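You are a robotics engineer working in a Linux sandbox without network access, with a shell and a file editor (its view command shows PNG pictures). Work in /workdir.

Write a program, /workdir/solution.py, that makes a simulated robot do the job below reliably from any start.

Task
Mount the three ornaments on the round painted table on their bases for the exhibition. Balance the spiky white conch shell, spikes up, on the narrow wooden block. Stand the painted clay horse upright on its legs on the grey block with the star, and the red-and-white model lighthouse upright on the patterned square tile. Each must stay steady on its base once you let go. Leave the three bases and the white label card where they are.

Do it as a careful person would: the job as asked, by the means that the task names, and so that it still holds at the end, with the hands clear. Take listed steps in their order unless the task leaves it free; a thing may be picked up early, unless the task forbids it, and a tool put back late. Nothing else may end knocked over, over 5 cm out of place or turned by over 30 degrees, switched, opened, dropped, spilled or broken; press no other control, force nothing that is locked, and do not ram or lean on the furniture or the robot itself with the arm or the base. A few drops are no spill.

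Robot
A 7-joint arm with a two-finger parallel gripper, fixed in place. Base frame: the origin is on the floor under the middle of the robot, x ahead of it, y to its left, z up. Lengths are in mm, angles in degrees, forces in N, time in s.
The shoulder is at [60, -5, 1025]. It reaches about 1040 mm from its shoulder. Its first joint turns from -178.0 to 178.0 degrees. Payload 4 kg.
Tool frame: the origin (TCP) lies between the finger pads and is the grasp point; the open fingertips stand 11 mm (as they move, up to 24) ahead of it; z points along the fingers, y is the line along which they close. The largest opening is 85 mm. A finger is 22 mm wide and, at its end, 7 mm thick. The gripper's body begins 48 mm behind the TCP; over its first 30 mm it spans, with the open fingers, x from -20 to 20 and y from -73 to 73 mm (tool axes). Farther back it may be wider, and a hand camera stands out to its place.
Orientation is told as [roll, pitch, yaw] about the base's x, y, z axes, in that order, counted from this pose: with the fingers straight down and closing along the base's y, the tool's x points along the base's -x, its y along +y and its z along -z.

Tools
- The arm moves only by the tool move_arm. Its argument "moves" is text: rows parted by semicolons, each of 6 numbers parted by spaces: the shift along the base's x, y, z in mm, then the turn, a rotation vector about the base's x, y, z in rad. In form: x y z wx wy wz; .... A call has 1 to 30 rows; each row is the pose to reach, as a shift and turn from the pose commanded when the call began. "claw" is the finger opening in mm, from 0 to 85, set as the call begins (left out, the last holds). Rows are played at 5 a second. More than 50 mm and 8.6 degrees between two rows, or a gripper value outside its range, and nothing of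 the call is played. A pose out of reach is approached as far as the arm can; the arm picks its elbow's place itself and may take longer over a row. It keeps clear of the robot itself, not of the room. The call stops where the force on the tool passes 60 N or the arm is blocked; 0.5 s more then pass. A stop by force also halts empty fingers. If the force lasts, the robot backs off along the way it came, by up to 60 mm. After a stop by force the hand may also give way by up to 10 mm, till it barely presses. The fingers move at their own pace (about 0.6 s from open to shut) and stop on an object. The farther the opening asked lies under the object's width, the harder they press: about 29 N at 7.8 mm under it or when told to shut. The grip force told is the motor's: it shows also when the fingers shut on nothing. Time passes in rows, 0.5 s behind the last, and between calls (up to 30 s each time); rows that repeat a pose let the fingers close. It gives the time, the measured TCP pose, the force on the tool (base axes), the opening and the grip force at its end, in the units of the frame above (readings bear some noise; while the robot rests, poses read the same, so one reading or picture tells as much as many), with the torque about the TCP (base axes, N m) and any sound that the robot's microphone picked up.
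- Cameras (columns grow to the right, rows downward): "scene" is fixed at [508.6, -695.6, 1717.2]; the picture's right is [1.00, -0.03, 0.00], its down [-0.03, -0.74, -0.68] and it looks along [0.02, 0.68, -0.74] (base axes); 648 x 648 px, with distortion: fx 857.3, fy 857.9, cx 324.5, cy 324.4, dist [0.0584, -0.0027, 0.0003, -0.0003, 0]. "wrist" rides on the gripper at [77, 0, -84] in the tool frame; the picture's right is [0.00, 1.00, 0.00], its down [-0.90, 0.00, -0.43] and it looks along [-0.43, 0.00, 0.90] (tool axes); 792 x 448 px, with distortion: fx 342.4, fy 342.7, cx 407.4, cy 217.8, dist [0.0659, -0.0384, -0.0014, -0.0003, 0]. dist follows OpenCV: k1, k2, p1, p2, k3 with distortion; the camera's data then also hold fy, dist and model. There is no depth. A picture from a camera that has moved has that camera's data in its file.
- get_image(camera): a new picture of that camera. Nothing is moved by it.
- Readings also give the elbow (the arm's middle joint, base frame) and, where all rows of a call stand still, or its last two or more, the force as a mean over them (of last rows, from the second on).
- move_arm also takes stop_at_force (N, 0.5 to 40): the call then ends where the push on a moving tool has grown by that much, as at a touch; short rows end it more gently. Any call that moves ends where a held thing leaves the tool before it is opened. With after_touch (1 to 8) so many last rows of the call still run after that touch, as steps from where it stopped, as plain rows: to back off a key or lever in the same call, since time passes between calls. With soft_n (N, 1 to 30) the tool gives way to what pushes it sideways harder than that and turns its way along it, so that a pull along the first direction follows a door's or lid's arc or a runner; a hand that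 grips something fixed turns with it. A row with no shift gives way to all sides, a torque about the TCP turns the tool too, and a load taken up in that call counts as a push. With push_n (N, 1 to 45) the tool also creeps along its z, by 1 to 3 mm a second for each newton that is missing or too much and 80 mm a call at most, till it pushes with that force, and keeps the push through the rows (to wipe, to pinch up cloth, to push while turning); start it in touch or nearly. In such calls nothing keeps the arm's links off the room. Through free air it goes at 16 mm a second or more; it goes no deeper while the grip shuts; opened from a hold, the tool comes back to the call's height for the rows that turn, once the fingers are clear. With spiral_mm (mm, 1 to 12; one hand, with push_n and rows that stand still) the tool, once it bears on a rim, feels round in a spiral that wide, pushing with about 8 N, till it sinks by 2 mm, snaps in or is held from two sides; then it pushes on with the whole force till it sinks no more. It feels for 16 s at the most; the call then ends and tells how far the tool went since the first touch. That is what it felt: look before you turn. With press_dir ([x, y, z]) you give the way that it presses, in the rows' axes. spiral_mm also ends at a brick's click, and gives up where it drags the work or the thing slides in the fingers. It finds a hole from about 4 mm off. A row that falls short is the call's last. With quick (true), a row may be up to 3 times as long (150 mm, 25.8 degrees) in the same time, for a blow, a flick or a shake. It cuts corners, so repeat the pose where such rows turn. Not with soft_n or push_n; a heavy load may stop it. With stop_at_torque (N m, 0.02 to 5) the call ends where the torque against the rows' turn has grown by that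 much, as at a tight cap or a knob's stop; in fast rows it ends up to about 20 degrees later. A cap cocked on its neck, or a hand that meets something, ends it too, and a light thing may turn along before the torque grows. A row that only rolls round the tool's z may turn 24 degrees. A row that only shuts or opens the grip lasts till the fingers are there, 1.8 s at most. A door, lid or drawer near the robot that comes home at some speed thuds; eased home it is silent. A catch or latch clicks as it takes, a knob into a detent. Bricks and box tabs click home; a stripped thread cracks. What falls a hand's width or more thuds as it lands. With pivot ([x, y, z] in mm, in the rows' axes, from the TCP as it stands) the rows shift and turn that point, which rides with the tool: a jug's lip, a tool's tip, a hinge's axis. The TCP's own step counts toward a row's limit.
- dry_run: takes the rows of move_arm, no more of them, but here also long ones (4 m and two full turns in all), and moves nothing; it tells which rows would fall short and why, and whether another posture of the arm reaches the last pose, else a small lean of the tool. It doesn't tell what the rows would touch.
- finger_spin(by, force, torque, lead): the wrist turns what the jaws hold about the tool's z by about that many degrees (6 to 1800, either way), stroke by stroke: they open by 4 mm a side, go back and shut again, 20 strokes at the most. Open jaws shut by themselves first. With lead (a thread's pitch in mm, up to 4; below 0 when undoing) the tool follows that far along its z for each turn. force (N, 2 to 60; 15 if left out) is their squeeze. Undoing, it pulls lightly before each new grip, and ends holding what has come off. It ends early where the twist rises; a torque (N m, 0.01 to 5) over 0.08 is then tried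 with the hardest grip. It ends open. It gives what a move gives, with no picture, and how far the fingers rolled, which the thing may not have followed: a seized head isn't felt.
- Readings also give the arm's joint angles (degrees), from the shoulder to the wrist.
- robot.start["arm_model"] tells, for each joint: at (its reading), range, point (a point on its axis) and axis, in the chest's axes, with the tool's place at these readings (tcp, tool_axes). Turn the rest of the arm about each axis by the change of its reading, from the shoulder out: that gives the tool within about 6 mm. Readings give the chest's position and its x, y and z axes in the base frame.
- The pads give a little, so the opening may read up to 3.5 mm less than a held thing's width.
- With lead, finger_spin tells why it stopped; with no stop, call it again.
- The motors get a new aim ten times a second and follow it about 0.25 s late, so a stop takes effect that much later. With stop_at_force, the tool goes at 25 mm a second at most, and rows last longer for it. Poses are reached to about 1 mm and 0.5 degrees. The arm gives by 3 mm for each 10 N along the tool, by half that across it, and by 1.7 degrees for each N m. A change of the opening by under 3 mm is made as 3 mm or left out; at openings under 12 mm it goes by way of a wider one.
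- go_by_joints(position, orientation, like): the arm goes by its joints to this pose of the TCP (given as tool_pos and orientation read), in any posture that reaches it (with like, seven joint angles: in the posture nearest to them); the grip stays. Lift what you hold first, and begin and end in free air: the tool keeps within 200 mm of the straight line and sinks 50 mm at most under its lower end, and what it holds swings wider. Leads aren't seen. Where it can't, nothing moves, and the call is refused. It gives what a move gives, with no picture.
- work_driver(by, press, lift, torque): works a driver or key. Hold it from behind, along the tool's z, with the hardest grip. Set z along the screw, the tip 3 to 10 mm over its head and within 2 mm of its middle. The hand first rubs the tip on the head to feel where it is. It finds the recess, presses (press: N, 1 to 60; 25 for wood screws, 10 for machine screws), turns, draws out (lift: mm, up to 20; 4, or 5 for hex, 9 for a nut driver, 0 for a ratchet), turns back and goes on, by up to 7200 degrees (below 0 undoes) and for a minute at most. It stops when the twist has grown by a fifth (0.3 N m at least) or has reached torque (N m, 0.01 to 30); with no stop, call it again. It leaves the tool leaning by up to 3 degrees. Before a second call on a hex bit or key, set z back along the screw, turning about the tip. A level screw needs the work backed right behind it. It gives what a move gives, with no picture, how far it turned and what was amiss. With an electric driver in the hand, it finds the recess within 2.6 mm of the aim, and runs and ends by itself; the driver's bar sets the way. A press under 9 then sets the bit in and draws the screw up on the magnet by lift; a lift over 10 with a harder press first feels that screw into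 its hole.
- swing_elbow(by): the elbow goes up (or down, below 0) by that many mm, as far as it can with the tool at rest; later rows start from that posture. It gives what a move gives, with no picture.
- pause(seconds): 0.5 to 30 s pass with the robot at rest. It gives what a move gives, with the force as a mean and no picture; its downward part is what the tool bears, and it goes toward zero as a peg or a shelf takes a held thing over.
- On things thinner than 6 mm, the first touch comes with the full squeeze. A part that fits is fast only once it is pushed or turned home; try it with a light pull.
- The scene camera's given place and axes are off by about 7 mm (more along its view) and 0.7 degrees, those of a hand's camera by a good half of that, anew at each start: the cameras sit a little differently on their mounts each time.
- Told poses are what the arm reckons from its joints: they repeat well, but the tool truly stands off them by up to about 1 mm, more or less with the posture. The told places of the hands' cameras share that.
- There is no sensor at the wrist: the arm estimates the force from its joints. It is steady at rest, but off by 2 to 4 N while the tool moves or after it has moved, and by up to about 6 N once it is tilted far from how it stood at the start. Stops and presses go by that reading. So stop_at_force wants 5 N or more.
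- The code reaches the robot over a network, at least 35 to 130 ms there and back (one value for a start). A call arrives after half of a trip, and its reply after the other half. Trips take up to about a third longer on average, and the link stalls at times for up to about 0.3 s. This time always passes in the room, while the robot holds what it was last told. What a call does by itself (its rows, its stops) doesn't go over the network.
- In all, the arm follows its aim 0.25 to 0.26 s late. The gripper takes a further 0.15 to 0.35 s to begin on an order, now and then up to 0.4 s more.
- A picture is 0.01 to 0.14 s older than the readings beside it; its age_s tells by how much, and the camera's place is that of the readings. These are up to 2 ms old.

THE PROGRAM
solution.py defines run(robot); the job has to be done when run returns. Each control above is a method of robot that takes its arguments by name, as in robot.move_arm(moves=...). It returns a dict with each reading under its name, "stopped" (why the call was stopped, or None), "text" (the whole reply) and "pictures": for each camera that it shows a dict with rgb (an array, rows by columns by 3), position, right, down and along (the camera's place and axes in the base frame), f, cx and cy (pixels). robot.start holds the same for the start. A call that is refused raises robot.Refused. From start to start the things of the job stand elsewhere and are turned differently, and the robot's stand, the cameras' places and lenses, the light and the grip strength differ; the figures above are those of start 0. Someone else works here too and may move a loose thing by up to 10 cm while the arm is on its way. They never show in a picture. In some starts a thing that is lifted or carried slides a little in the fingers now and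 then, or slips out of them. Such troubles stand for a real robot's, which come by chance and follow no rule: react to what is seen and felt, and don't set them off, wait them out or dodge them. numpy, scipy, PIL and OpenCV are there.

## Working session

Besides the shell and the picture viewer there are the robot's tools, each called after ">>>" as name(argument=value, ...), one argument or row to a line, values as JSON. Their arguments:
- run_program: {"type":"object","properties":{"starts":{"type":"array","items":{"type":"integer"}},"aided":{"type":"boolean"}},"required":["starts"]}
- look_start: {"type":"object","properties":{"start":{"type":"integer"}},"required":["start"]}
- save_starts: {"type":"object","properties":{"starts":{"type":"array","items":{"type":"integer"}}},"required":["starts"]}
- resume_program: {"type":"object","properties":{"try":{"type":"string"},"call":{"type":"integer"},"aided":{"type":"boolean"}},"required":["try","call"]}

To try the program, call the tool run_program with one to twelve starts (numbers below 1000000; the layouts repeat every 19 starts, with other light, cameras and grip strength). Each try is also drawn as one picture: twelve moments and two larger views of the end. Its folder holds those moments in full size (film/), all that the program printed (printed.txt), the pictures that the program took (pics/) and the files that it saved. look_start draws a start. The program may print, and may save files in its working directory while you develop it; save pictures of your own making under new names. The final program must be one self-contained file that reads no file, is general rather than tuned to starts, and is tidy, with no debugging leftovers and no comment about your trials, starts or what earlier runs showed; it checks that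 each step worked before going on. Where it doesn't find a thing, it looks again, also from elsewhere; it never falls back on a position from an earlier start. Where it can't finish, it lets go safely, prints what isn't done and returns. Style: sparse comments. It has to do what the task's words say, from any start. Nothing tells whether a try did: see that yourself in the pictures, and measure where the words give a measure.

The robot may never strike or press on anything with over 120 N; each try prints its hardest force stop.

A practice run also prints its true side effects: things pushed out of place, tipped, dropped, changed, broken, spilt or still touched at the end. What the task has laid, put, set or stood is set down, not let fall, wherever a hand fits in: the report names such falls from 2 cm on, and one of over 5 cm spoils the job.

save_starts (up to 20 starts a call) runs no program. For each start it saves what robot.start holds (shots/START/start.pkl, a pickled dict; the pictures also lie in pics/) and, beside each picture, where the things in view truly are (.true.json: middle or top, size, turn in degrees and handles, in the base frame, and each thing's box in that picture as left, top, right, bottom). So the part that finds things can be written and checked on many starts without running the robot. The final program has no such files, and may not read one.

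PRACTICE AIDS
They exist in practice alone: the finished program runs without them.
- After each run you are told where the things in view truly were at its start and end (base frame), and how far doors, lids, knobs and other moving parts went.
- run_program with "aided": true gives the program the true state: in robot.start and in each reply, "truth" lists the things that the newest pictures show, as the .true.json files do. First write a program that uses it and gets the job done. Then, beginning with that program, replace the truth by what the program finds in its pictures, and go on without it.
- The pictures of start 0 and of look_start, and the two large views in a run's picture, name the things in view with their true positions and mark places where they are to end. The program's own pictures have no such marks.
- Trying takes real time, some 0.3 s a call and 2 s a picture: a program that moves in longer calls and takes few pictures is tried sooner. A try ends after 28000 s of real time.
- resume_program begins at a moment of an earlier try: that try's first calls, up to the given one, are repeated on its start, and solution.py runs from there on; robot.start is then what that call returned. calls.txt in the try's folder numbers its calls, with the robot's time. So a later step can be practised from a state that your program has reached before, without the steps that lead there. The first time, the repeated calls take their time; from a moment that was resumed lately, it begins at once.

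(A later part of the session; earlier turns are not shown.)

```bash
cd /workdir && cat src/d_job.py
```

```text
# ---------------------------------------------------------------- planning

HOVER = 125
NEAR = 75
GAP = 17
AWKWARD = 12
PATIENCE = 12


class Relief:
    """The heights of the table and of some things on it, widened by safety margins."""
    CELL, HALF, MARGINS = 2, 400, (13, 8, 4)

    def __init__(self, scene, without, headroom=0):
        self.table = scene.table
        heights = np.full((2 * self.HALF // self.CELL,) * 2, TABLE_Z, np.float32)
        for model, pose in scene.poses.items():
            if model not in without:
                points = carry(pose, np.vstack([model.skin, model.corners]))
                np.maximum.at(heights, self.cells(points), points[:, 2] + headroom)
        discs = [cv2.getStructuringElement(cv2.MORPH_ELLIPSE, (2 * round(m / self.CELL) + 1,) * 2) for m in self.MARGINS]
        self.heights = [cv2.dilate(heights, disc) for disc in discs]

    def cells(self, points):
        cells = np.clip(np.rint(points[..., :2] - self.table[:2] + self.HALF), 0, 2 * self.HALF - 1).astype(int) // self.CELL
        return cells[..., 0], cells[..., 1]

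    def overlap(self, points, grade=0):
        return (self.heights[grade][self.cells(points)] - points[..., 2]).max(axis=-1)

    def tightness(self, points):
        """0 if the points are well clear of everything, more if they come close, and inf if they touch."""
        for grade, cost in enumerate((0, 1.5, 5)):
            if self.overlap(points, grade) < -1:
                return cost
        return np.inf


@functools.cache
def hand_points(opening):
    parts = hand_parts(opening)
    return np.vstack(parts + [surface_points(part, 6.0 if part[:, 2].min() > -200 else 11.0)[0] for part in parts])


def has_room(pose, table):
    """Whether the arm reaches the pose with its wrist clear of the furniture round the table."""
    x, y, _ = carry(pose, -HAND_LENGTH * UP) - table
    return x < 215 and abs(y) < 250 and reachable(pose)


def can_approach(pose, table):
    return has_room(pose, table) and reachable(pose @ shift(0, 0, -NEAR), 5)


class Grasp:
    """A tool pose in the thing's frame, with the thing's width there and the opening to come with."""

    def __init__(self, pose, width, opening, cost):
        self.pose, self.width, self.opening, self.cost = pose, width, opening, cost

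    def swept(self):
        fingers = hand_points(self.width)
        open_hand = hand_points(self.opening)
        return np.vstack([fingers[fingers[:, 2] > -45]] + [open_hand - back * UP for back in (0, 25, 55, 90, HOVER)])


def top_grasps(model):
    if model is CONCH:
        return [Grasp(shift(x, 0, 42) @ turn("y", lean) @ shift(0, 0, 15) @ turn("z", yaw) @ DOWNWARD, 76, 85,
                      abs(x) / 4 + abs(lean) * 2)
                for x in (0, -7, 7) for lean in (0, -8, 8, -16, 16, -24, 24) for yaw in (0, 180)]
    if model is HORSE:
        return [Grasp(shift(-7, 0, 55) @ turn("xy", (roll, lean)) @ shift(0, 0, 7) @ turn("z", yaw) @ DOWNWARD, 35, 64,
                      abs(lean) / 10 + abs(roll) / 4 + yaw / 360)
                for roll in (0, -8, 8, -15, 15, -22, 22) for lean in (0, -12, -24) for yaw in (0, 180)]
    return [Grasp(shift(0, 0, 104) @ turn("z", yaw) @ turn("y", lean) @ shift(0, 0, -6) @ DOWNWARD, 42, 66, abs(lean) / 10)
            for lean in (0, -10, 10, -20, 20, -30, 30) for yaw in range(0, 360, 15)]


def side_grasps(model, pose, slants=(35, 45, 55, 65, 75, 90, 105)):
    """Grasps of a thing that lies on its side, slanted from its own upright so that it can be stood up."""
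    ways = list(itertools.product(slants, (0, 180)))
    if model is HORSE:
        upper = np.sign(pose[2, 1])
        return [Grasp(shift(-1, upper * np.interp(slant, (75, 90), (20, 17)), 34) @ turn("x", -upper * slant)
                      @ turn("z", yaw + 90) @ DOWNWARD, 70, 85, abs(slant - 45) / 20) for slant, yaw in ways]
    return [Grasp(shift(0, 0, z) @ turn("y", -slant) @ turn("z", yaw) @ shift(0, 0, 8 + shallow) @ DOWNWARD, 42, 62,
                  abs(slant - 45) / 20 + shallow / 2 + abs(z - 55) / 5)
            for slant, yaw in ways for z in (55, 75) for shallow in (0, 7)]


def has_fallen(model, pose):
    return model is not CONCH and tilt_of(pose) > 35


def stands_on(scene, model):
    """Poses of the thing on its base, each with a cost."""
    base = scene.poses[BASE_OF[model]]
    top = TABLE_Z + BASE_OF[model].height
    inward = heading(bearing(SHOULDER - base[:3, 3]))
    yaws = {CONCH: (0, -10, 10, -20, 20, -30, 30), HORSE: (0, -10, 10, -20, 20), LIGHTHOUSE: range(0, 180, 15)}[model]
    # The conch rolls upright by itself, so it may be let go leaning where the block is far away.
    leans = (0, -8, 8, -15, 15, -22, 22) if model is CONCH else (0,)
    offsets = (0,) if model is LIGHTHOUSE else (0, 6, 11)
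    return [(abs(lean) / 6 + offset / 3 + (abs(yaw) / 8 if model.period else 0),
             model.resting(shift(offset * inward) @ base @ turn("z", yaw + flip) @ turn("y", lean), top))
            for yaw, flip, lean, offset in itertools.product(yaws, (0, 180), leans, offsets)]


def table_spots(table, radius, spacing):
    steps = np.arange(-(radius // spacing), radius // spacing + 1) * spacing
    return [table + (x, y, 0) for x in steps for y in steps if np.hypot(x, y) <= radius]


def stands_aside(scene, model, avoid=(), stance=np.eye(4)):
    """Poses of the thing in this stance on bare table, away from the things to avoid."""
    here = scene.poses[model]
    others = {m: carry(pose, m.skin[::4])[:, :2] for m, pose in scene.poses.items() if m is not model}
    radius = np.hypot(*carry(stance, model.corners).T[:2]).max()
    spots = []
    for spot in table_spots(scene.table, 190, 25):
        gaps = {m: np.linalg.norm(points - spot[:2], axis=1).min() - radius for m, points in others.items()}
        cramped = sum(max(0, (100 if m in avoid else 50 if m in BASE_OF else 20) - gap) for m, gap in gaps.items())
        if min(gaps.values(), default=np.inf) > -10 and reachable(pose_of(np.r_[spot + 150 * UP, 0, 0, 180])):
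            spots.append((cramped / 10 + np.linalg.norm(spot - here[:3, 3]) / 60, spot))
    stands = [(cost, shift(spot) @ turn("z", bearing(here[:3, 0]) + yaw) @ stance)
              for cost, spot in sorted(spots, key=lambda item: item[0])[:40] for yaw in range(0, 360, 20)]
    return [(cost + angle_between(pose, here) / 90, pose) for cost, pose in stands]


def handy_rests(scene, model):
    """Poses of a fallen thing on bare table, on the same side, from which it is easy to stand up."""
    stance = model.falls[int(scene.poses[model][2, 1] < -0.5)]
    relief = Relief(scene, (model,))
    grasps = [(g.pose, carry(g.pose, g.swept())) for g in side_grasps(model, stance, (45, 55)) if g.cost < 1]
    grasps = [(pose, swept) for pose, swept in grasps if swept[:, 2].min() > 4]
    return [(cost, rest) for cost, rest in stands_aside(scene, model, (), stance)
            if any(can_approach(rest @ pose, scene.table) and relief.tightness(carry(rest, swept)) < 2
                   for pose, swept in grasps)]


def best_stand(relief, model, grasp, stands, tool):
    """The cheapest stand at which the hand, now at the tool pose, can set the thing down in this grasp."""
    best, swept, roll = (np.inf, None), grasp.swept(), posture(tool)[2]
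    for cost, stand in sorted(stands, key=lambda item: item[0]):
        if cost >= best[0]:
            break
        goal = stand @ grasp.pose
        if has_room(goal, relief.table):
            reach, _, goal_roll = posture(goal)
            cost += abs(goal_roll - roll) / 100 + max(0, reach - 700) / 12
            if cost < best[0]:
                cost += relief.tightness(carry(stand, model.skin) + 4 * UP)
            if cost < best[0]:
                best = min(best, (cost + relief.tightness(carry(goal, swept)), stand), key=lambda item: item[0])
    return best


def plan_move(scene, model, stands, limit, ignoring=()):
    """The best grasp, costing less than the limit, from which the thing gets to one of the stands. Or None."""
    relief, pose = Relief(scene, (model, *ignoring)), scene.poses[model]
    options = []
    for grasp in side_grasps(model, pose) if has_fallen(model, pose) else top_grasps(model):
        tool = pose @ grasp.pose
        if grasp.cost < limit and can_approach(tool, scene.table):
            misses = sum(np.linalg.norm((tool - miss)[:3, 3]) + angle_between(tool, miss) < 7 for miss in scene.misses)
            cost = grasp.cost + abs(posture(tool)[2]) / 200 + relief.tightness(carry(tool, grasp.swept()))
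            options.append((cost + 3 * misses * (misses - 1), grasp, tool))
    best = np.inf, None
    for cost, grasp, tool in sorted(options, key=lambda option: option[0]):
        if cost < best[0]:
            cost += best_stand(relief, model, grasp, stands, tool)[0]
            best = min(best, (cost, grasp), key=lambda item: item[0])
    return best[1]


def destinations(scene, model, avoid):
    """Sets of stands for the thing, the best set first, each with the base that it is on."""
    if has_fallen(model, scene.poses[model]):
        yield stands_aside(scene, model, avoid), None
        yield handy_rests(scene, model), None
    elif avoid:
        yield stands_aside(scene, model, avoid), None
    else:
        yield stands_on(scene, model), BASE_OF[model]


def next_move(scene, model, limit, avoid=()):
    """A move that mounts the thing, stands it up or clears its way: thing, grasp, stands and base. Or None."""
    tried = []
    for stands, base in destinations(scene, model, avoid):
        grasp = plan_move(scene, model, stands, limit)
        if grasp:
            return model, grasp, stands, base
        tried.append(stands)
    others = sorted((m for m in BASE_OF if m is not model and m in scene.poses and not avoid), key=scene.mounted)
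    for blockers in [[m] for m in others] + [others] * (len(others) > 1):
        if any(plan_move(scene, model, stands, limit, blockers) for stands in tried):
            moves = [next_move(scene, blocker, limit, (model, BASE_OF[model])) for blocker in blockers]
            if all(moves):
                return moves[0]
    return None


def carry_path(scene, model, grip, goal):
    """States that take the held thing low over the table and round what stands on it, to over the goal."""
    # What has room to slide down in the fingers needs headroom for that.
    arm, relief = scene.arm, Relief(scene, (model,), 0 if model is CONCH else 9)
    body = np.vstack([carry(grip, np.vstack([model.corners, model.skin[::4]])), hand_points(round(arm.width))[::3]])
    flanks = carry(grip, box((-25, 0, 25), (-20, 20), (0,)))
    first = state_of(arm.pose)
    last = unwound(first, arm.joints[6], goal)
    vias = [(first + last) / 2] + [last + np.r_[back * (goal @ grip)[:2, 0], 0, 0, 0, 0] for back in (-130, -95, 95, 130)]
    vias += [np.r_[spot[:2], (first + share * (last - first))[2:]]
             for spot in table_spots(scene.table, 195, 48) for share in (0, 0.5, 1)]
    best = np.inf, None
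    for via in vias:
        states = np.array([first] + between(first, via, 14, 6) + between(via, last, 14, 6))
        poses = np.array([pose_of(state) for state in states])
        points = np.array([carry(pose, body) for pose in poses])
        heights = ndimage.maximum_filter1d(states[:, 2] + relief.overlap(points) + GAP, 3)
        drops = points[..., 2].min(axis=1) + heights - states[:, 2] - TABLE_Z
        # Ground that is higher under one flank than under the other would roll the thing over if it fell.
        ground = relief.heights[-1][relief.cells(np.array([carry(pose, flanks) for pose in poses]))]
        steps = np.abs(ground[:, ::2] - ground[:, 1::2]).mean(axis=1)
        outside = np.linalg.norm((states[:, :3] - scene.table)[:, :2], axis=1) > TABLE_RADIUS - 55
        cost = (1 + (drops / 30) ** 2 + steps / 4 + 3 * outside).sum()
        states[:, 2] = heights
        if cost < best[0]:
            cost += 30 * sum(not has_room(pose_of(state), scene.table) for state in states[2:-2])
            best = min(best, (cost, states), key=lambda item: item[0])
    return best[1]


# ---------------------------------------------------------------- the job

class Job:
    def __init__(self, robot):
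        self.arm = Arm(robot)
        self.scene = Scene(self.arm)
        self.held = self.grasp = self.source = None
        self.effort = dict.fromkeys(BASE_OF, 0)

    def pick(self, model, grasp):
        arm, scene = self.arm, self.scene
        arm.rise(CLEAR_Z)
        hover = eased(scene.poses[model] @ grasp.pose @ shift(0, 0, -HOVER))
        arm.move(eased(shift(0, 0, max(0, CLEAR_Z - hover[2, 3])) @ hover), hover, claw=85)
        scene.confirm(scene.shoot(), model)
        arm.move(eased(scene.poses[model] @ grasp.pose @ shift(0, 0, -NEAR)), step=10, claw=grasp.opening)
        scene.confirm(scene.shoot(), model)
        goal = scene.poses[model] @ grasp.pose
        # The conch only stays in the fingers when they reach as deep as its spikes allow.
        short = arm.feel_to(goal, 3 if model is CONCH else 0)
        if short > 4:
            arm.move(hover)
            raise Trouble(f"the hand met something on its way to the {model.name}")
        arm.set_claw(0)
        if not (-1.5 if model is CONCH else -8) < arm.width - grasp.width < 12:
            arm.set_claw(grasp.opening)
            arm.move(hover)
            raise Trouble(f"the fingers did not close on the {model.name} as they should")
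        self.held, self.source = model, scene.poses[model]
        self.grasp = Grasp(grasp.pose @ shift(0, 0, -short), round(arm.width), grasp.opening, 0)

    def check_hold(self):
        if self.arm.slipped or self.arm.width < self.grasp.width - 18:
            model, self.held = self.held, None
            self.arm.set_claw(self.grasp.opening)
            raise Trouble(f"the {model.name} slipped out of the fingers")

    def look_in_hand(self, base=None):
        """Checks the hold, and that the things in view are still where they were."""
        self.check_hold()
        shot, grip = self.scene.follow_held(self.held, np.linalg.inv(self.grasp.pose))
        if apart(self.held, grip, np.linalg.inv(self.grasp.pose)) > 3:
            self.grasp.pose = np.linalg.inv(grip)
        self.scene.confirm(shot, base, self.held)

    def lift(self):
        self.arm.move(shift(0, 0, GAP) @ self.arm.pose, step=8)

    def choose_stand(self, stands):
        _, stand = best_stand(Relief(self.scene, (self.held,)), self.held, self.grasp, stands, self.arm.pose)
        if stand is None:
            raise Trouble(f"there is no room to set the {self.held.name} down")
        return stand

    def bring(self, stand):
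        self.arm.follow(carry_path(self.scene, self.held, np.linalg.inv(self.grasp.pose), stand @ self.grasp.pose))

    def touch_down(self, stand, beyond):
        """Lowers the held thing till it bears, and returns how high over the stand that is."""
        short = self.arm.feel_to(stand @ self.grasp.pose, beyond, -UP)
        self.check_hold()
        return short

    def let_go(self):
        arm, model = self.arm, self.held
        self.held, self.scene.poses[model] = None, arm.pose @ np.linalg.inv(self.grasp.pose)
        arm.set_claw(self.grasp.opening)
        arm.move(arm.pose @ shift(0, 0, -30), step=10)
        arm.move(eased(arm.pose @ shift(0, 0, 30 - HOVER)), step=25)

    def move_thing(self, model, grasp, stands, base=None):
        self.scene.misses.append(self.scene.poses[model] @ grasp.pose)
        self.pick(model, grasp)
        self.scene.misses.pop()
        self.lift()
        self.look_in_hand()
        stand = self.choose_stand(stands)
        for _ in range(3):
            self.bring(stand)
            self.look_in_hand(base)
            stands = stands_on(self.scene, model) if base else stands
            stand = self.choose_stand([(cost + apart(model, pose, stand) / 5, pose) for cost, pose in stands])
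            if np.linalg.norm((stand @ self.grasp.pose - self.arm.pose)[:2, 3]) > 20:
                continue
            if abs(self.touch_down(stand, 12)) < 9:
                break
            self.lift()
        else:
            raise Trouble(f"the {model.name} did not touch down where it should")
        self.let_go()
        self.scene.poses[model] = stand if has_fallen(model, stand) else upright(stand, self.scene.level(stand[:3, 3]))
        self.arm.set_claw(85)
        self.scene.confirm(self.scene.shoot(), model)

    def put_back(self):
        stand = self.choose_stand([(0, self.source)] + stands_aside(self.scene, self.held))
        self.bring(stand)
        self.touch_down(stand, 20)
        self.let_go()

    def put_down_here(self):
        self.touch_down(self.held.resting(self.arm.pose @ np.linalg.inv(self.grasp.pose), TABLE_Z), 20)
        self.let_go()

    def free_hand(self):
        """Ends a broken-off move with empty fingers."""
        for way in (self.put_back, self.put_down_here, self.let_go):
            with contextlib.suppress(Trouble):
                if self.held:
                    self.check_hold()
                    way()

    def advance(self, model):
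        """Works on the thing till it has been set on its base or stood up."""
        scene = self.scene
        while self.effort[model] < PATIENCE:
            unseen = [thing.name for thing in (model, BASE_OF[model]) if thing not in scene.poses]
            move = None if unseen else next_move(scene, model, AWKWARD) or next_move(scene, model, np.inf)
            self.effort[model] += 1 if move else 3
            if move is None:
                raise Trouble(f"the {unseen[0]} was not seen" if unseen else f"the {model.name} is out of the hand's reach")
            self.move_thing(*move)
            if move[0] is model and not has_fallen(model, scene.poses[model]):
                return

    def work(self):
        """Goes on till a fresh look shows everything mounted, or what is left has failed too often."""
        stale = True
        for _ in range(4 * PATIENCE):
            try:
                if stale:
                    self.scene.survey()
                left = [m for m in BASE_OF if not self.scene.mounted(m) and self.effort[m] < PATIENCE]
                if stale and not left:
                    return
                stale = not left
                if left:
                    self.advance(left[0])
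            except Trouble as trouble:
                print(f"Looking again: {trouble}.")
                stale = True
                self.free_hand()


def run(robot):
    job = Job(robot)
    job.work()
    with contextlib.suppress(Trouble):
        job.arm.rise(CLEAR_Z)
    missing = [model.name for model in BASE_OF if not job.scene.mounted(model)]
    print("Not mounted: " + ", ".join(missing) + "." if missing else "All three ornaments stand on their bases.")
```

```bash
cd /workdir && cat src/a_models.py src/b0_view.py
```

```text
"""Mounts the conch, the horse and the lighthouse on their bases.

Things are found by fitting convex-part models to the wrist camera's pictures.
Lengths are in mm and angles in degrees; poses are 4 x 4 matrices in the base frame.
"""
import contextlib
import functools
import itertools

import cv2
import numpy as np
from scipy import ndimage
from scipy.spatial import ConvexHull
from scipy.spatial.transform import Rotation

TABLE_Z = 705.0
TABLE_RADIUS = 252.0
SHOULDER = np.array([60.0, -5.0, 1025.0])
UP = np.array([0.0, 0.0, 1.0])


# ---------------------------------------------------------------- geometry

def shift(*offset):
    pose = np.eye(4)
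    pose[:3, 3] = np.hstack(offset)
    return pose


def turn(axis, degrees):
    pose = np.eye(4)
    pose[:3, :3] = Rotation.from_euler(axis, degrees, degrees=True).as_matrix()
    return pose


def carry(pose, points):
    return np.asarray(points, float) @ pose[:3, :3].T + pose[:3, 3]


def heading(degrees):
    return np.array([np.cos(np.radians(degrees)), np.sin(np.radians(degrees)), 0.0])


def bearing(vector):
    return np.degrees(np.arctan2(vector[1], vector[0]))


def wrap(degrees, period=360):
    return (degrees + period / 2) % period - period / 2


def tilt_of(pose):
    return np.degrees(np.arccos(np.clip(pose[2, 2], -1, 1)))


def upright(pose, level):
    return shift(pose[:2, 3], level) @ turn("z", bearing(pose[:3, 0]))


def angle_between(pose, other):
    return np.degrees(np.arccos(np.clip((np.trace(pose[:3, :3].T @ other[:3, :3]) - 1) / 2, -1, 1)))


def cone(start, end, start_radius, end_radius, sides=12):
    start, end = np.array(start, float), np.array(end, float)
    along = (end - start) / np.linalg.norm(end - start)
    across = np.cross([0, 1, 0], along)
    across /= np.linalg.norm(across)
    angles = np.arange(sides) * 2 * np.pi / sides
    ring = np.outer(np.cos(angles), across) + np.outer(np.sin(angles), np.cross(along, across))
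    return np.vstack([start + start_radius * ring, end + end_radius * ring])


def drum(bottom, top, bottom_radius, top_radius):
    return cone((0, 0, bottom), (0, 0, top), bottom_radius, top_radius)


def egg(middle, radii):
    lon, lat = [a.ravel() for a in np.meshgrid(np.arange(16) * np.pi / 8, np.arange(-3, 4) * np.pi / 8)]
    ball = np.c_[np.cos(lon) * np.cos(lat), np.sin(lon) * np.cos(lat), np.sin(lat)]
    return np.vstack([ball, UP, -UP]) * radii + middle


def box(xs, ys, zs):
    return np.array(list(itertools.product(xs, ys, zs)), float)


def surface_points(corners, spacing):
    """Evenly spread points on the convex hull of the corners, and their normals."""
    hull = ConvexHull(corners)
    a, b, c = corners[hull.simplices].transpose(1, 0, 2)
    areas = np.cumsum(np.linalg.norm(np.cross(b - a, c - a), axis=1) / 2)
    marks = np.arange(spacing ** 2 / 2, areas[-1], spacing ** 2)
    face = np.searchsorted(areas, marks)
    u, v = np.outer((0.7549, 0.5698), np.arange(1, len(face) + 1))[..., None] % 1
    u, v = np.where(u + v > 1, 1 - u, u), np.where(u + v > 1, 1 - v, v)
    return a[face] + u * (b - a)[face] + v * (c - a)[face], hull.equations[face, :3]


# ---------------------------------------------------------------- models

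# Blobs of share, lightness, its spread, redness and yellowness, as log ratios to the table's white.
PAINTS = {
    "shell": [(1, -0.22, 0.15, 0.03, 0.09)],
    "white": [(1, -0.3, 0.2, 0.03, 0.07)],
    "card": [(0.8, -0.18, 0.15, 0.02, 0.02), (0.2, -0.6, 0.25, 0.02, 0.02)],
    "dark": [(0.8, -1.35, 0.25, 0.04, 0.05), (0.2, -0.9, 0.25, 0.04, 0.05)],
    "star": [(1, -1.14, 0.15, -0.01, 0.0)],
    "grey": [(0.9, -0.53, 0.12, -0.01, 0.1), (0.1, -1.0, 0.2, -0.01, 0.02)],
    "wood": [(0.7, -0.38, 0.1, 0.15, 0.4), (0.3, -0.68, 0.15, 0.18, 0.42)],
    "brown": [(0.6, -0.95, 0.2, 0.36, 0.47), (0.4, -0.5, 0.2, 0.2, 0.28)],
    "red": [(0.8, -1.0, 0.18, 0.75, 0.4), (0.2, -0.7, 0.18, 0.4, 0.2)],
    "yellow": [(1, -0.9, 0.25, 0.15, 0.7)],
    "orange": [(0.7, -0.8, 0.22, 0.45, 0.6), (0.3, -0.5, 0.2, 0.22, 0.28)],
    "dappled": [(0.4, -0.15, 0.16, 0.03, 0.1), (0.3, -0.3, 0.18, 0.17, 0.24), (0.3, -0.6, 0.2, 0.4, 0.55)],
    "pattern": [(0.35, -0.05, 0.1, 0.01, 0.08), (0.25, -0.15, 0.12, 0.05, 0.25), (0.2, -0.3, 0.12, 0.12, 0.55),
                (0.2, -0.45, 0.2, -0.08, -0.12)],
}


class Model:
    """A rigid thing made of painted convex parts, upright, with its foot at z = 0."""

    def __init__(self, name, parts, period=360, falls=()):
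        self.name = name
        self.period = period
        self.paints = np.array([list(PAINTS).index(paint) for paint, _ in parts])
        self.parts = [corners for _, corners in parts]
        self.corners = np.vstack(self.parts)
        self.height = self.corners[:, 2].max()
        self.middle = UP * self.height / 2
        planes = [np.unique(ConvexHull(p).equations.round(4), axis=0) for p in self.parts]
        self.planes = np.vstack(planes).astype(np.float32)
        self.first_plane = np.cumsum([0] + [len(p) for p in planes[:-1]])
        skins = [surface_points(p, 4.5) for p in self.parts]
        skin, normals = [np.vstack(rows) for rows in zip(*skins)]
        paints = np.repeat(self.paints, [len(points) for points, _ in skins])
        outer = self.depths(skin + 0.2 * normals).min(axis=1) > 0
        self.skin, self.normals, self.skin_paints = skin[outer], normals[outer], paints[outer]
        self.falls = [self.resting(fall @ shift(-self.middle)) for fall in falls]

    def resting(self, pose, level=0.0):
        return shift(0, 0, level - carry(pose, self.corners)[:, 2].min()) @ pose

    def depths(self, points):
        return np.maximum.reduceat(points @ self.planes[:, :3].T + self.planes[:, 3], self.first_plane, axis=1)

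    def entries(self, eye, points):
        """Where each ray from the eye enters each part, in mm behind its point (inf: it misses)."""
        rays = (points - eye).astype(np.float32)
        slope = rays @ self.planes[:, :3].T
        room = -(self.planes[:, :3] @ eye.astype(np.float32) + self.planes[:, 3] + 0.3)
        cut = room / np.where(np.abs(slope) < 1e-6, 1e-6, slope)
        enter = np.maximum.reduceat(np.where(slope <= -1e-6, cut, -9), self.first_plane, axis=1)
        leave = np.minimum.reduceat(np.where(slope > -1e-6, cut, 9), self.first_plane, axis=1)
        return np.where(enter < leave, (enter - 1) * np.linalg.norm(rays, axis=1)[:, None], np.inf)


def conch_parts():
    parts = [("shell", egg((0, 0, 42), (46, 37, 34))), ("shell", egg((0, 0, 23), (55, 38, 23))),
             ("shell", cone((-36, -1, 41), (-76, -4, 36), 22, 3))]
    roots = (41, 45), (38, 59), (27, 69), (12, 75), (-5, 76), (-22, 72), (-34, 61)
    tips = (73, 48), (65, 72), (46, 92), (19, 103), (-10, 105), (-37, 97), (-59, 80)
    return parts + [("shell", cone((x0, 2, z0), (x1, 7, z1), 8.6, 1.9, 6)) for (x0, z0), (x1, z1) in zip(roots, tips)]


def horse_parts():
    parts = [("dappled", egg((-4.5, 0, 55), (38.5, 17, 19.5))),
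             ("orange", cone((24, 0, 56), (30, 0, 80), 13.2, 11.2)),
             ("white", cone((30, 0, 80), (34, 0, 98), 11.2, 9.6)),
             ("white", cone((33, 0, 99), (58, 0, 88), 9.8, 7.3)),
             ("dark", cone((12.3, 0, 70), (24.4, 0, 107.7), 5.3, 5.8)),
             ("dark", cone((-39.6, 0, 60), (-53.5, 0, 30), 5.4, 2.5))]
    for (hoof, hip), side in itertools.product([(-30.4, -26), (27, 22.5)], (1, -1)):
        knee = (hoof + 0.41 * (hip - hoof), 11.4 * side, 21)
        parts += [("orange", cone((hoof, 13.1 * side, 0.5), knee, 5, 7.6, 8)),
                  ("white", cone(knee, (hip, 8.9 * side, 51.5), 7.6, 11.3, 8))]
    return parts


def lighthouse_parts():
    levels = 11, 28.3, 45.2, 66.3, 83.2, 101.6
    radii = np.interp(levels, (11, 101.6), (22.2, 15))
    tower = [("red" if k % 2 else "white", drum(*levels[k:k + 2], *radii[k:k + 2])) for k in range(5)]
    return tower + [("white", drum(0, 11, 29.8, 29.8)), ("white", drum(101.6, 106.7, 20.8, 20.8)),
                    ("yellow", drum(106.7, 121.6, 10, 10)), ("red", drum(121.6, 138.6, 16.3, 1))]


def hand_parts(opening):
    """The gripper, its camera and the wrist as convex parts in the tool frame."""
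    pad = opening / 2
    ahead = np.sqrt(57.2 ** 2 - (pad - 5.1) ** 2) - 43.3
    parts = []
    for side in (1, -1):
        outline = [(pad + 7, ahead - 10), (pad + 17, ahead - 13), (pad + 32, ahead - 38), (70, -92), (25, -92)]
        link = [(pad + 14, ahead - 32), (pad + 1, ahead - 27), (6, -80), (20, -80)]
        parts += [box((-11, 11), (side * pad, side * (pad + 8)), (ahead - 27, ahead + 11)),
                  np.array([(x, side * y, z) for y, z in outline for x in (-15, 15)]),
                  np.array([(x, side * y, z) for y, z in link for x in (-20, 20)])]
    return parts + [box((-20, 20), (-38, 38), (-48, -80)), drum(-76, -330, 39, 46),
                    box((-56, -30), (-22, 22), (-76, -122)), box((60, 100), (-17, 17), (-75, -112)),
                    box((30, 70), (-10, 10), (-93, -122)), box((30, 82), (-47, 47), (-125, -175))]


CONCH = Model("conch shell", conch_parts(), falls=[turn("x", a) for a in (113, -127, 80, -80)])
HORSE = Model("clay horse", horse_parts(), falls=[turn("x", 89), turn("x", -89)])
LIGHTHOUSE = Model("lighthouse", lighthouse_parts(), period=0, falls=[turn("y", 96), turn("y", 75)])
BLOCK = Model("wooden block", [("wood", box((-70, 70), (-30, 30), zs)) for zs in ((0, 23), (23, 24))], period=180)
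LINO = Model("grey block", [("wood", box((-45, 45), (-35, 35), (0, 13))), ("grey", box((-45, 45), (-35, 35), (13, 16))),
                            ("star", drum(15, 16.5, 14, 14))], period=180)
TILE = Model("tile", [("brown", box((-40, 40), (-40, 40), (0, 7))),
                      ("pattern", box((-39, 39), (-39, 39), (7, 8)))], period=90)
LABEL = Model("label card", [("card", np.vstack([box((-38, 38), (-16, 16), (0,)), box((-38, 38), (0,), (38,))]))],
              period=180)
BASE_OF = {CONCH: BLOCK, HORSE: LINO, LIGHTHOUSE: TILE}
THINGS = [LIGHTHOUSE, HORSE, CONCH, LINO, BLOCK, TILE, LABEL]


# ---------------------------------------------------------------- pictures

def sample(image, pixels):
    pixels = np.asarray(pixels, np.float32)
    return cv2.remap(image, pixels[..., 0], pixels[..., 1], cv2.INTER_LINEAR)


class View:
    """A picture with its camera; the mount is the camera's shift and turn off its told place."""

    def __init__(self, picture, mount=np.zeros(6)):
        self.rgb = np.ascontiguousarray(picture["rgb"])
        self.size = np.array(self.rgb.shape[1::-1])
        self.told_eye = np.array(picture["position"], float)
        u, _, vt = np.linalg.svd(np.array([picture[k] for k in ("right", "down", "along")], float).T)
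        self.told_axes = u @ vt
        self.focal = np.array([picture["f"], picture.get("fy", picture["f"])])
        self.principal = np.array([picture["cx"], picture["cy"]])
        self.distortion = np.array(picture.get("dist", np.zeros(5)), float)
        self.free = np.zeros(self.rgb.shape[:2], np.uint8)
        self.free[4:-4, 4:-4] = 1
        self.remount(mount)

    def remount(self, mount):
        self.eye = self.told_eye + self.told_axes @ mount[:3]
        self.axes = self.told_axes @ Rotation.from_rotvec(mount[3:]).as_matrix()

    def project(self, points):
        local = (points - self.eye) @ self.axes
        depth = np.maximum(local[..., 2], 5.0)
        x, y = local[..., 0] / depth, local[..., 1] / depth
        k1, k2, p1, p2 = self.distortion[:4]
        r2 = np.minimum(x * x + y * y, 2.2)
        gain = 1 + k1 * r2 + k2 * r2 * r2
        bent = x * gain + 2 * p1 * x * y + p2 * (r2 + 2 * x * x), y * gain + p1 * (r2 + 2 * y * y) + 2 * p2 * x * y
        return np.stack(bent, axis=-1) * self.focal + self.principal

    def plan_pixels(self, middle, half, cell, z):
        """Pixels of a level square grid: rows run along y, columns along x."""
        steps = np.arange(-half, half + cell / 2, cell)
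        return self.project(np.stack(np.broadcast_arrays(middle[0] + steps, middle[1] + steps[:, None], z), axis=-1))

    def look_up(self, image, pixels):
        cells = np.clip(np.rint(pixels), 0, self.size - 1).astype(int)
        return image[cells[..., 1], cells[..., 0]]

    def blank_out(self, mask, parts, margin):
        for corners in parts:
            outline = cv2.convexHull(np.clip(self.project(corners), -4000, 4000).astype(np.int32))
            cv2.fillConvexPoly(mask, outline, 0)
            cv2.polylines(mask, [outline], True, 0, 2 * margin)


def find_table(views):
    """The middle of the round table, by the step from its pale top to its rim, or None."""
    middle, half, cell = np.array([620.0, 40.0]), 600, 3.0
    angles = np.radians(np.arange(0, 360, 4))
    steps = np.arange(-half, half + cell / 2, cell)
    reach = int((TABLE_RADIUS + 20) / cell) + 1
    size = len(steps) - 2 * reach
    votes, counts = np.zeros((size, size)), np.zeros((size, size))
    for view in views:
        pixels = view.plan_pixels(middle, half, cell, TABLE_Z)
        paleness = cv2.GaussianBlur(np.log(sample(view.rgb[..., 2], pixels) + np.float32(20)), (0, 0), 1.2)
        seen = view.look_up(view.free, pixels)
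        for angle in angles:
            cuts = []
            for radius in (TABLE_RADIUS - 40, TABLE_RADIUS - 14, TABLE_RADIUS + 18):
                x, y = reach + np.rint(radius / cell * np.array([np.cos(angle), np.sin(angle)])).astype(int)
                cuts.append(np.s_[y:y + size, x:x + size])
            inner, edge, outer = [paleness[cut] for cut in cuts]
            valid = seen[cuts[0]] & seen[cuts[2]]
            votes += valid * np.clip((edge - outer - np.abs(inner - edge)) / 0.25, -0.3, 1)
            counts += valid
    votes = cv2.GaussianBlur(votes / (counts + 30), (0, 0), 3)
    y, x = np.unravel_index(votes.argmax(), votes.shape)
    if votes[y, x] < 0.3:
        return None
    return np.r_[middle + steps[[x + reach, y + reach]], TABLE_Z]


def find_mount(views, table, things=()):
    """The wrist camera's mount error, from where the table's painting shows in different views."""
    half, patch, slack = 230, 11, 12
    plans = [cv2.GaussianBlur(sample(v.rgb, v.plan_pixels(table, half, 1.0, TABLE_Z)).astype(np.float32), (0, 0), 1)
             for v in views]
    bare, pairs, rays = [], [], []
    for view in views:
        free = view.free.copy()
        view.blank_out(free, things, 3)
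        seen = view.look_up(free, view.plan_pixels(table, half, 1.0, TABLE_Z))
        bare.append(cv2.erode(seen, np.ones((19, 19))) & cv2.circle(np.zeros_like(seen), (half, half), half, 1, -1))
    for i, j in itertools.permutations(range(len(views)), 2):
        plan = plans[i]
        marks = cv2.goodFeaturesToTrack(plan @ np.float32([1, 0.5, -1]), 100, 0.005, 10, mask=bare[i] & bare[j], blockSize=9)
        for mark in [] if marks is None else marks[:, 0]:
            window = cv2.getRectSubPix(plans[j], (2 * (patch + slack) + 1,) * 2, mark)
            match = cv2.matchTemplate(window, cv2.getRectSubPix(plan, (2 * patch + 1,) * 2, mark), cv2.TM_CCOEFF_NORMED)
            _, best, _, (x, y) = cv2.minMaxLoc(match)
            if best > 0.9 and 0 < min(x, y) and max(x, y) < 2 * slack:
                peak = [(a - c) / (2 * (a - 2 * b + c) - 1e-9) for a, b, c in (match[y, x - 1:x + 2], match[y - 1:y + 2, x])]
                places = mark, mark + (x - slack, y - slack) + peak
                pairs.append((i, j))
                rays.append([(table + np.r_[place - half, 0] - views[k].eye) @ views[k].axes
                             for k, place in zip((i, j), places)])
    mount, spread = np.zeros(6), np.array([2.5, 2.5, 6, 0.005, 0.005, 0.005])
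    if len(pairs) < 20:
        return mount
    axes = np.array([v.told_axes for v in views])[pairs]
    eyes = np.array([v.told_eye for v in views])[pairs]

    def misses(trial):
        ways = np.einsum("nkij,nkj->nki", axes, rays @ Rotation.from_rotvec(trial[3:]).as_matrix().T)
        starts = eyes + axes @ trial[:3]
        heights = starts[..., 2:] - TABLE_Z
        hits = starts - ways * heights / ways[..., 2:]
        return (hits[:, 0, :2] - hits[:, 1, :2]) * 340 / heights.mean(axis=1)

    for scale in (8, 4, 2, 1, 1, 0.7, 0.7, 0.7):
        miss = misses(mount)
        weights = np.repeat(1 / (1 + (miss ** 2).sum(axis=1) / scale ** 2) ** 2, 2)
        slopes = np.array([(misses(mount + 0.01 * nudge) - miss).ravel() / 0.01 for nudge in np.diag(spread)])
        mount = mount - spread * np.linalg.solve(slopes * weights @ slopes.T + np.eye(6),
                                                 slopes * weights @ miss.ravel() + mount / spread)
    return mount
```

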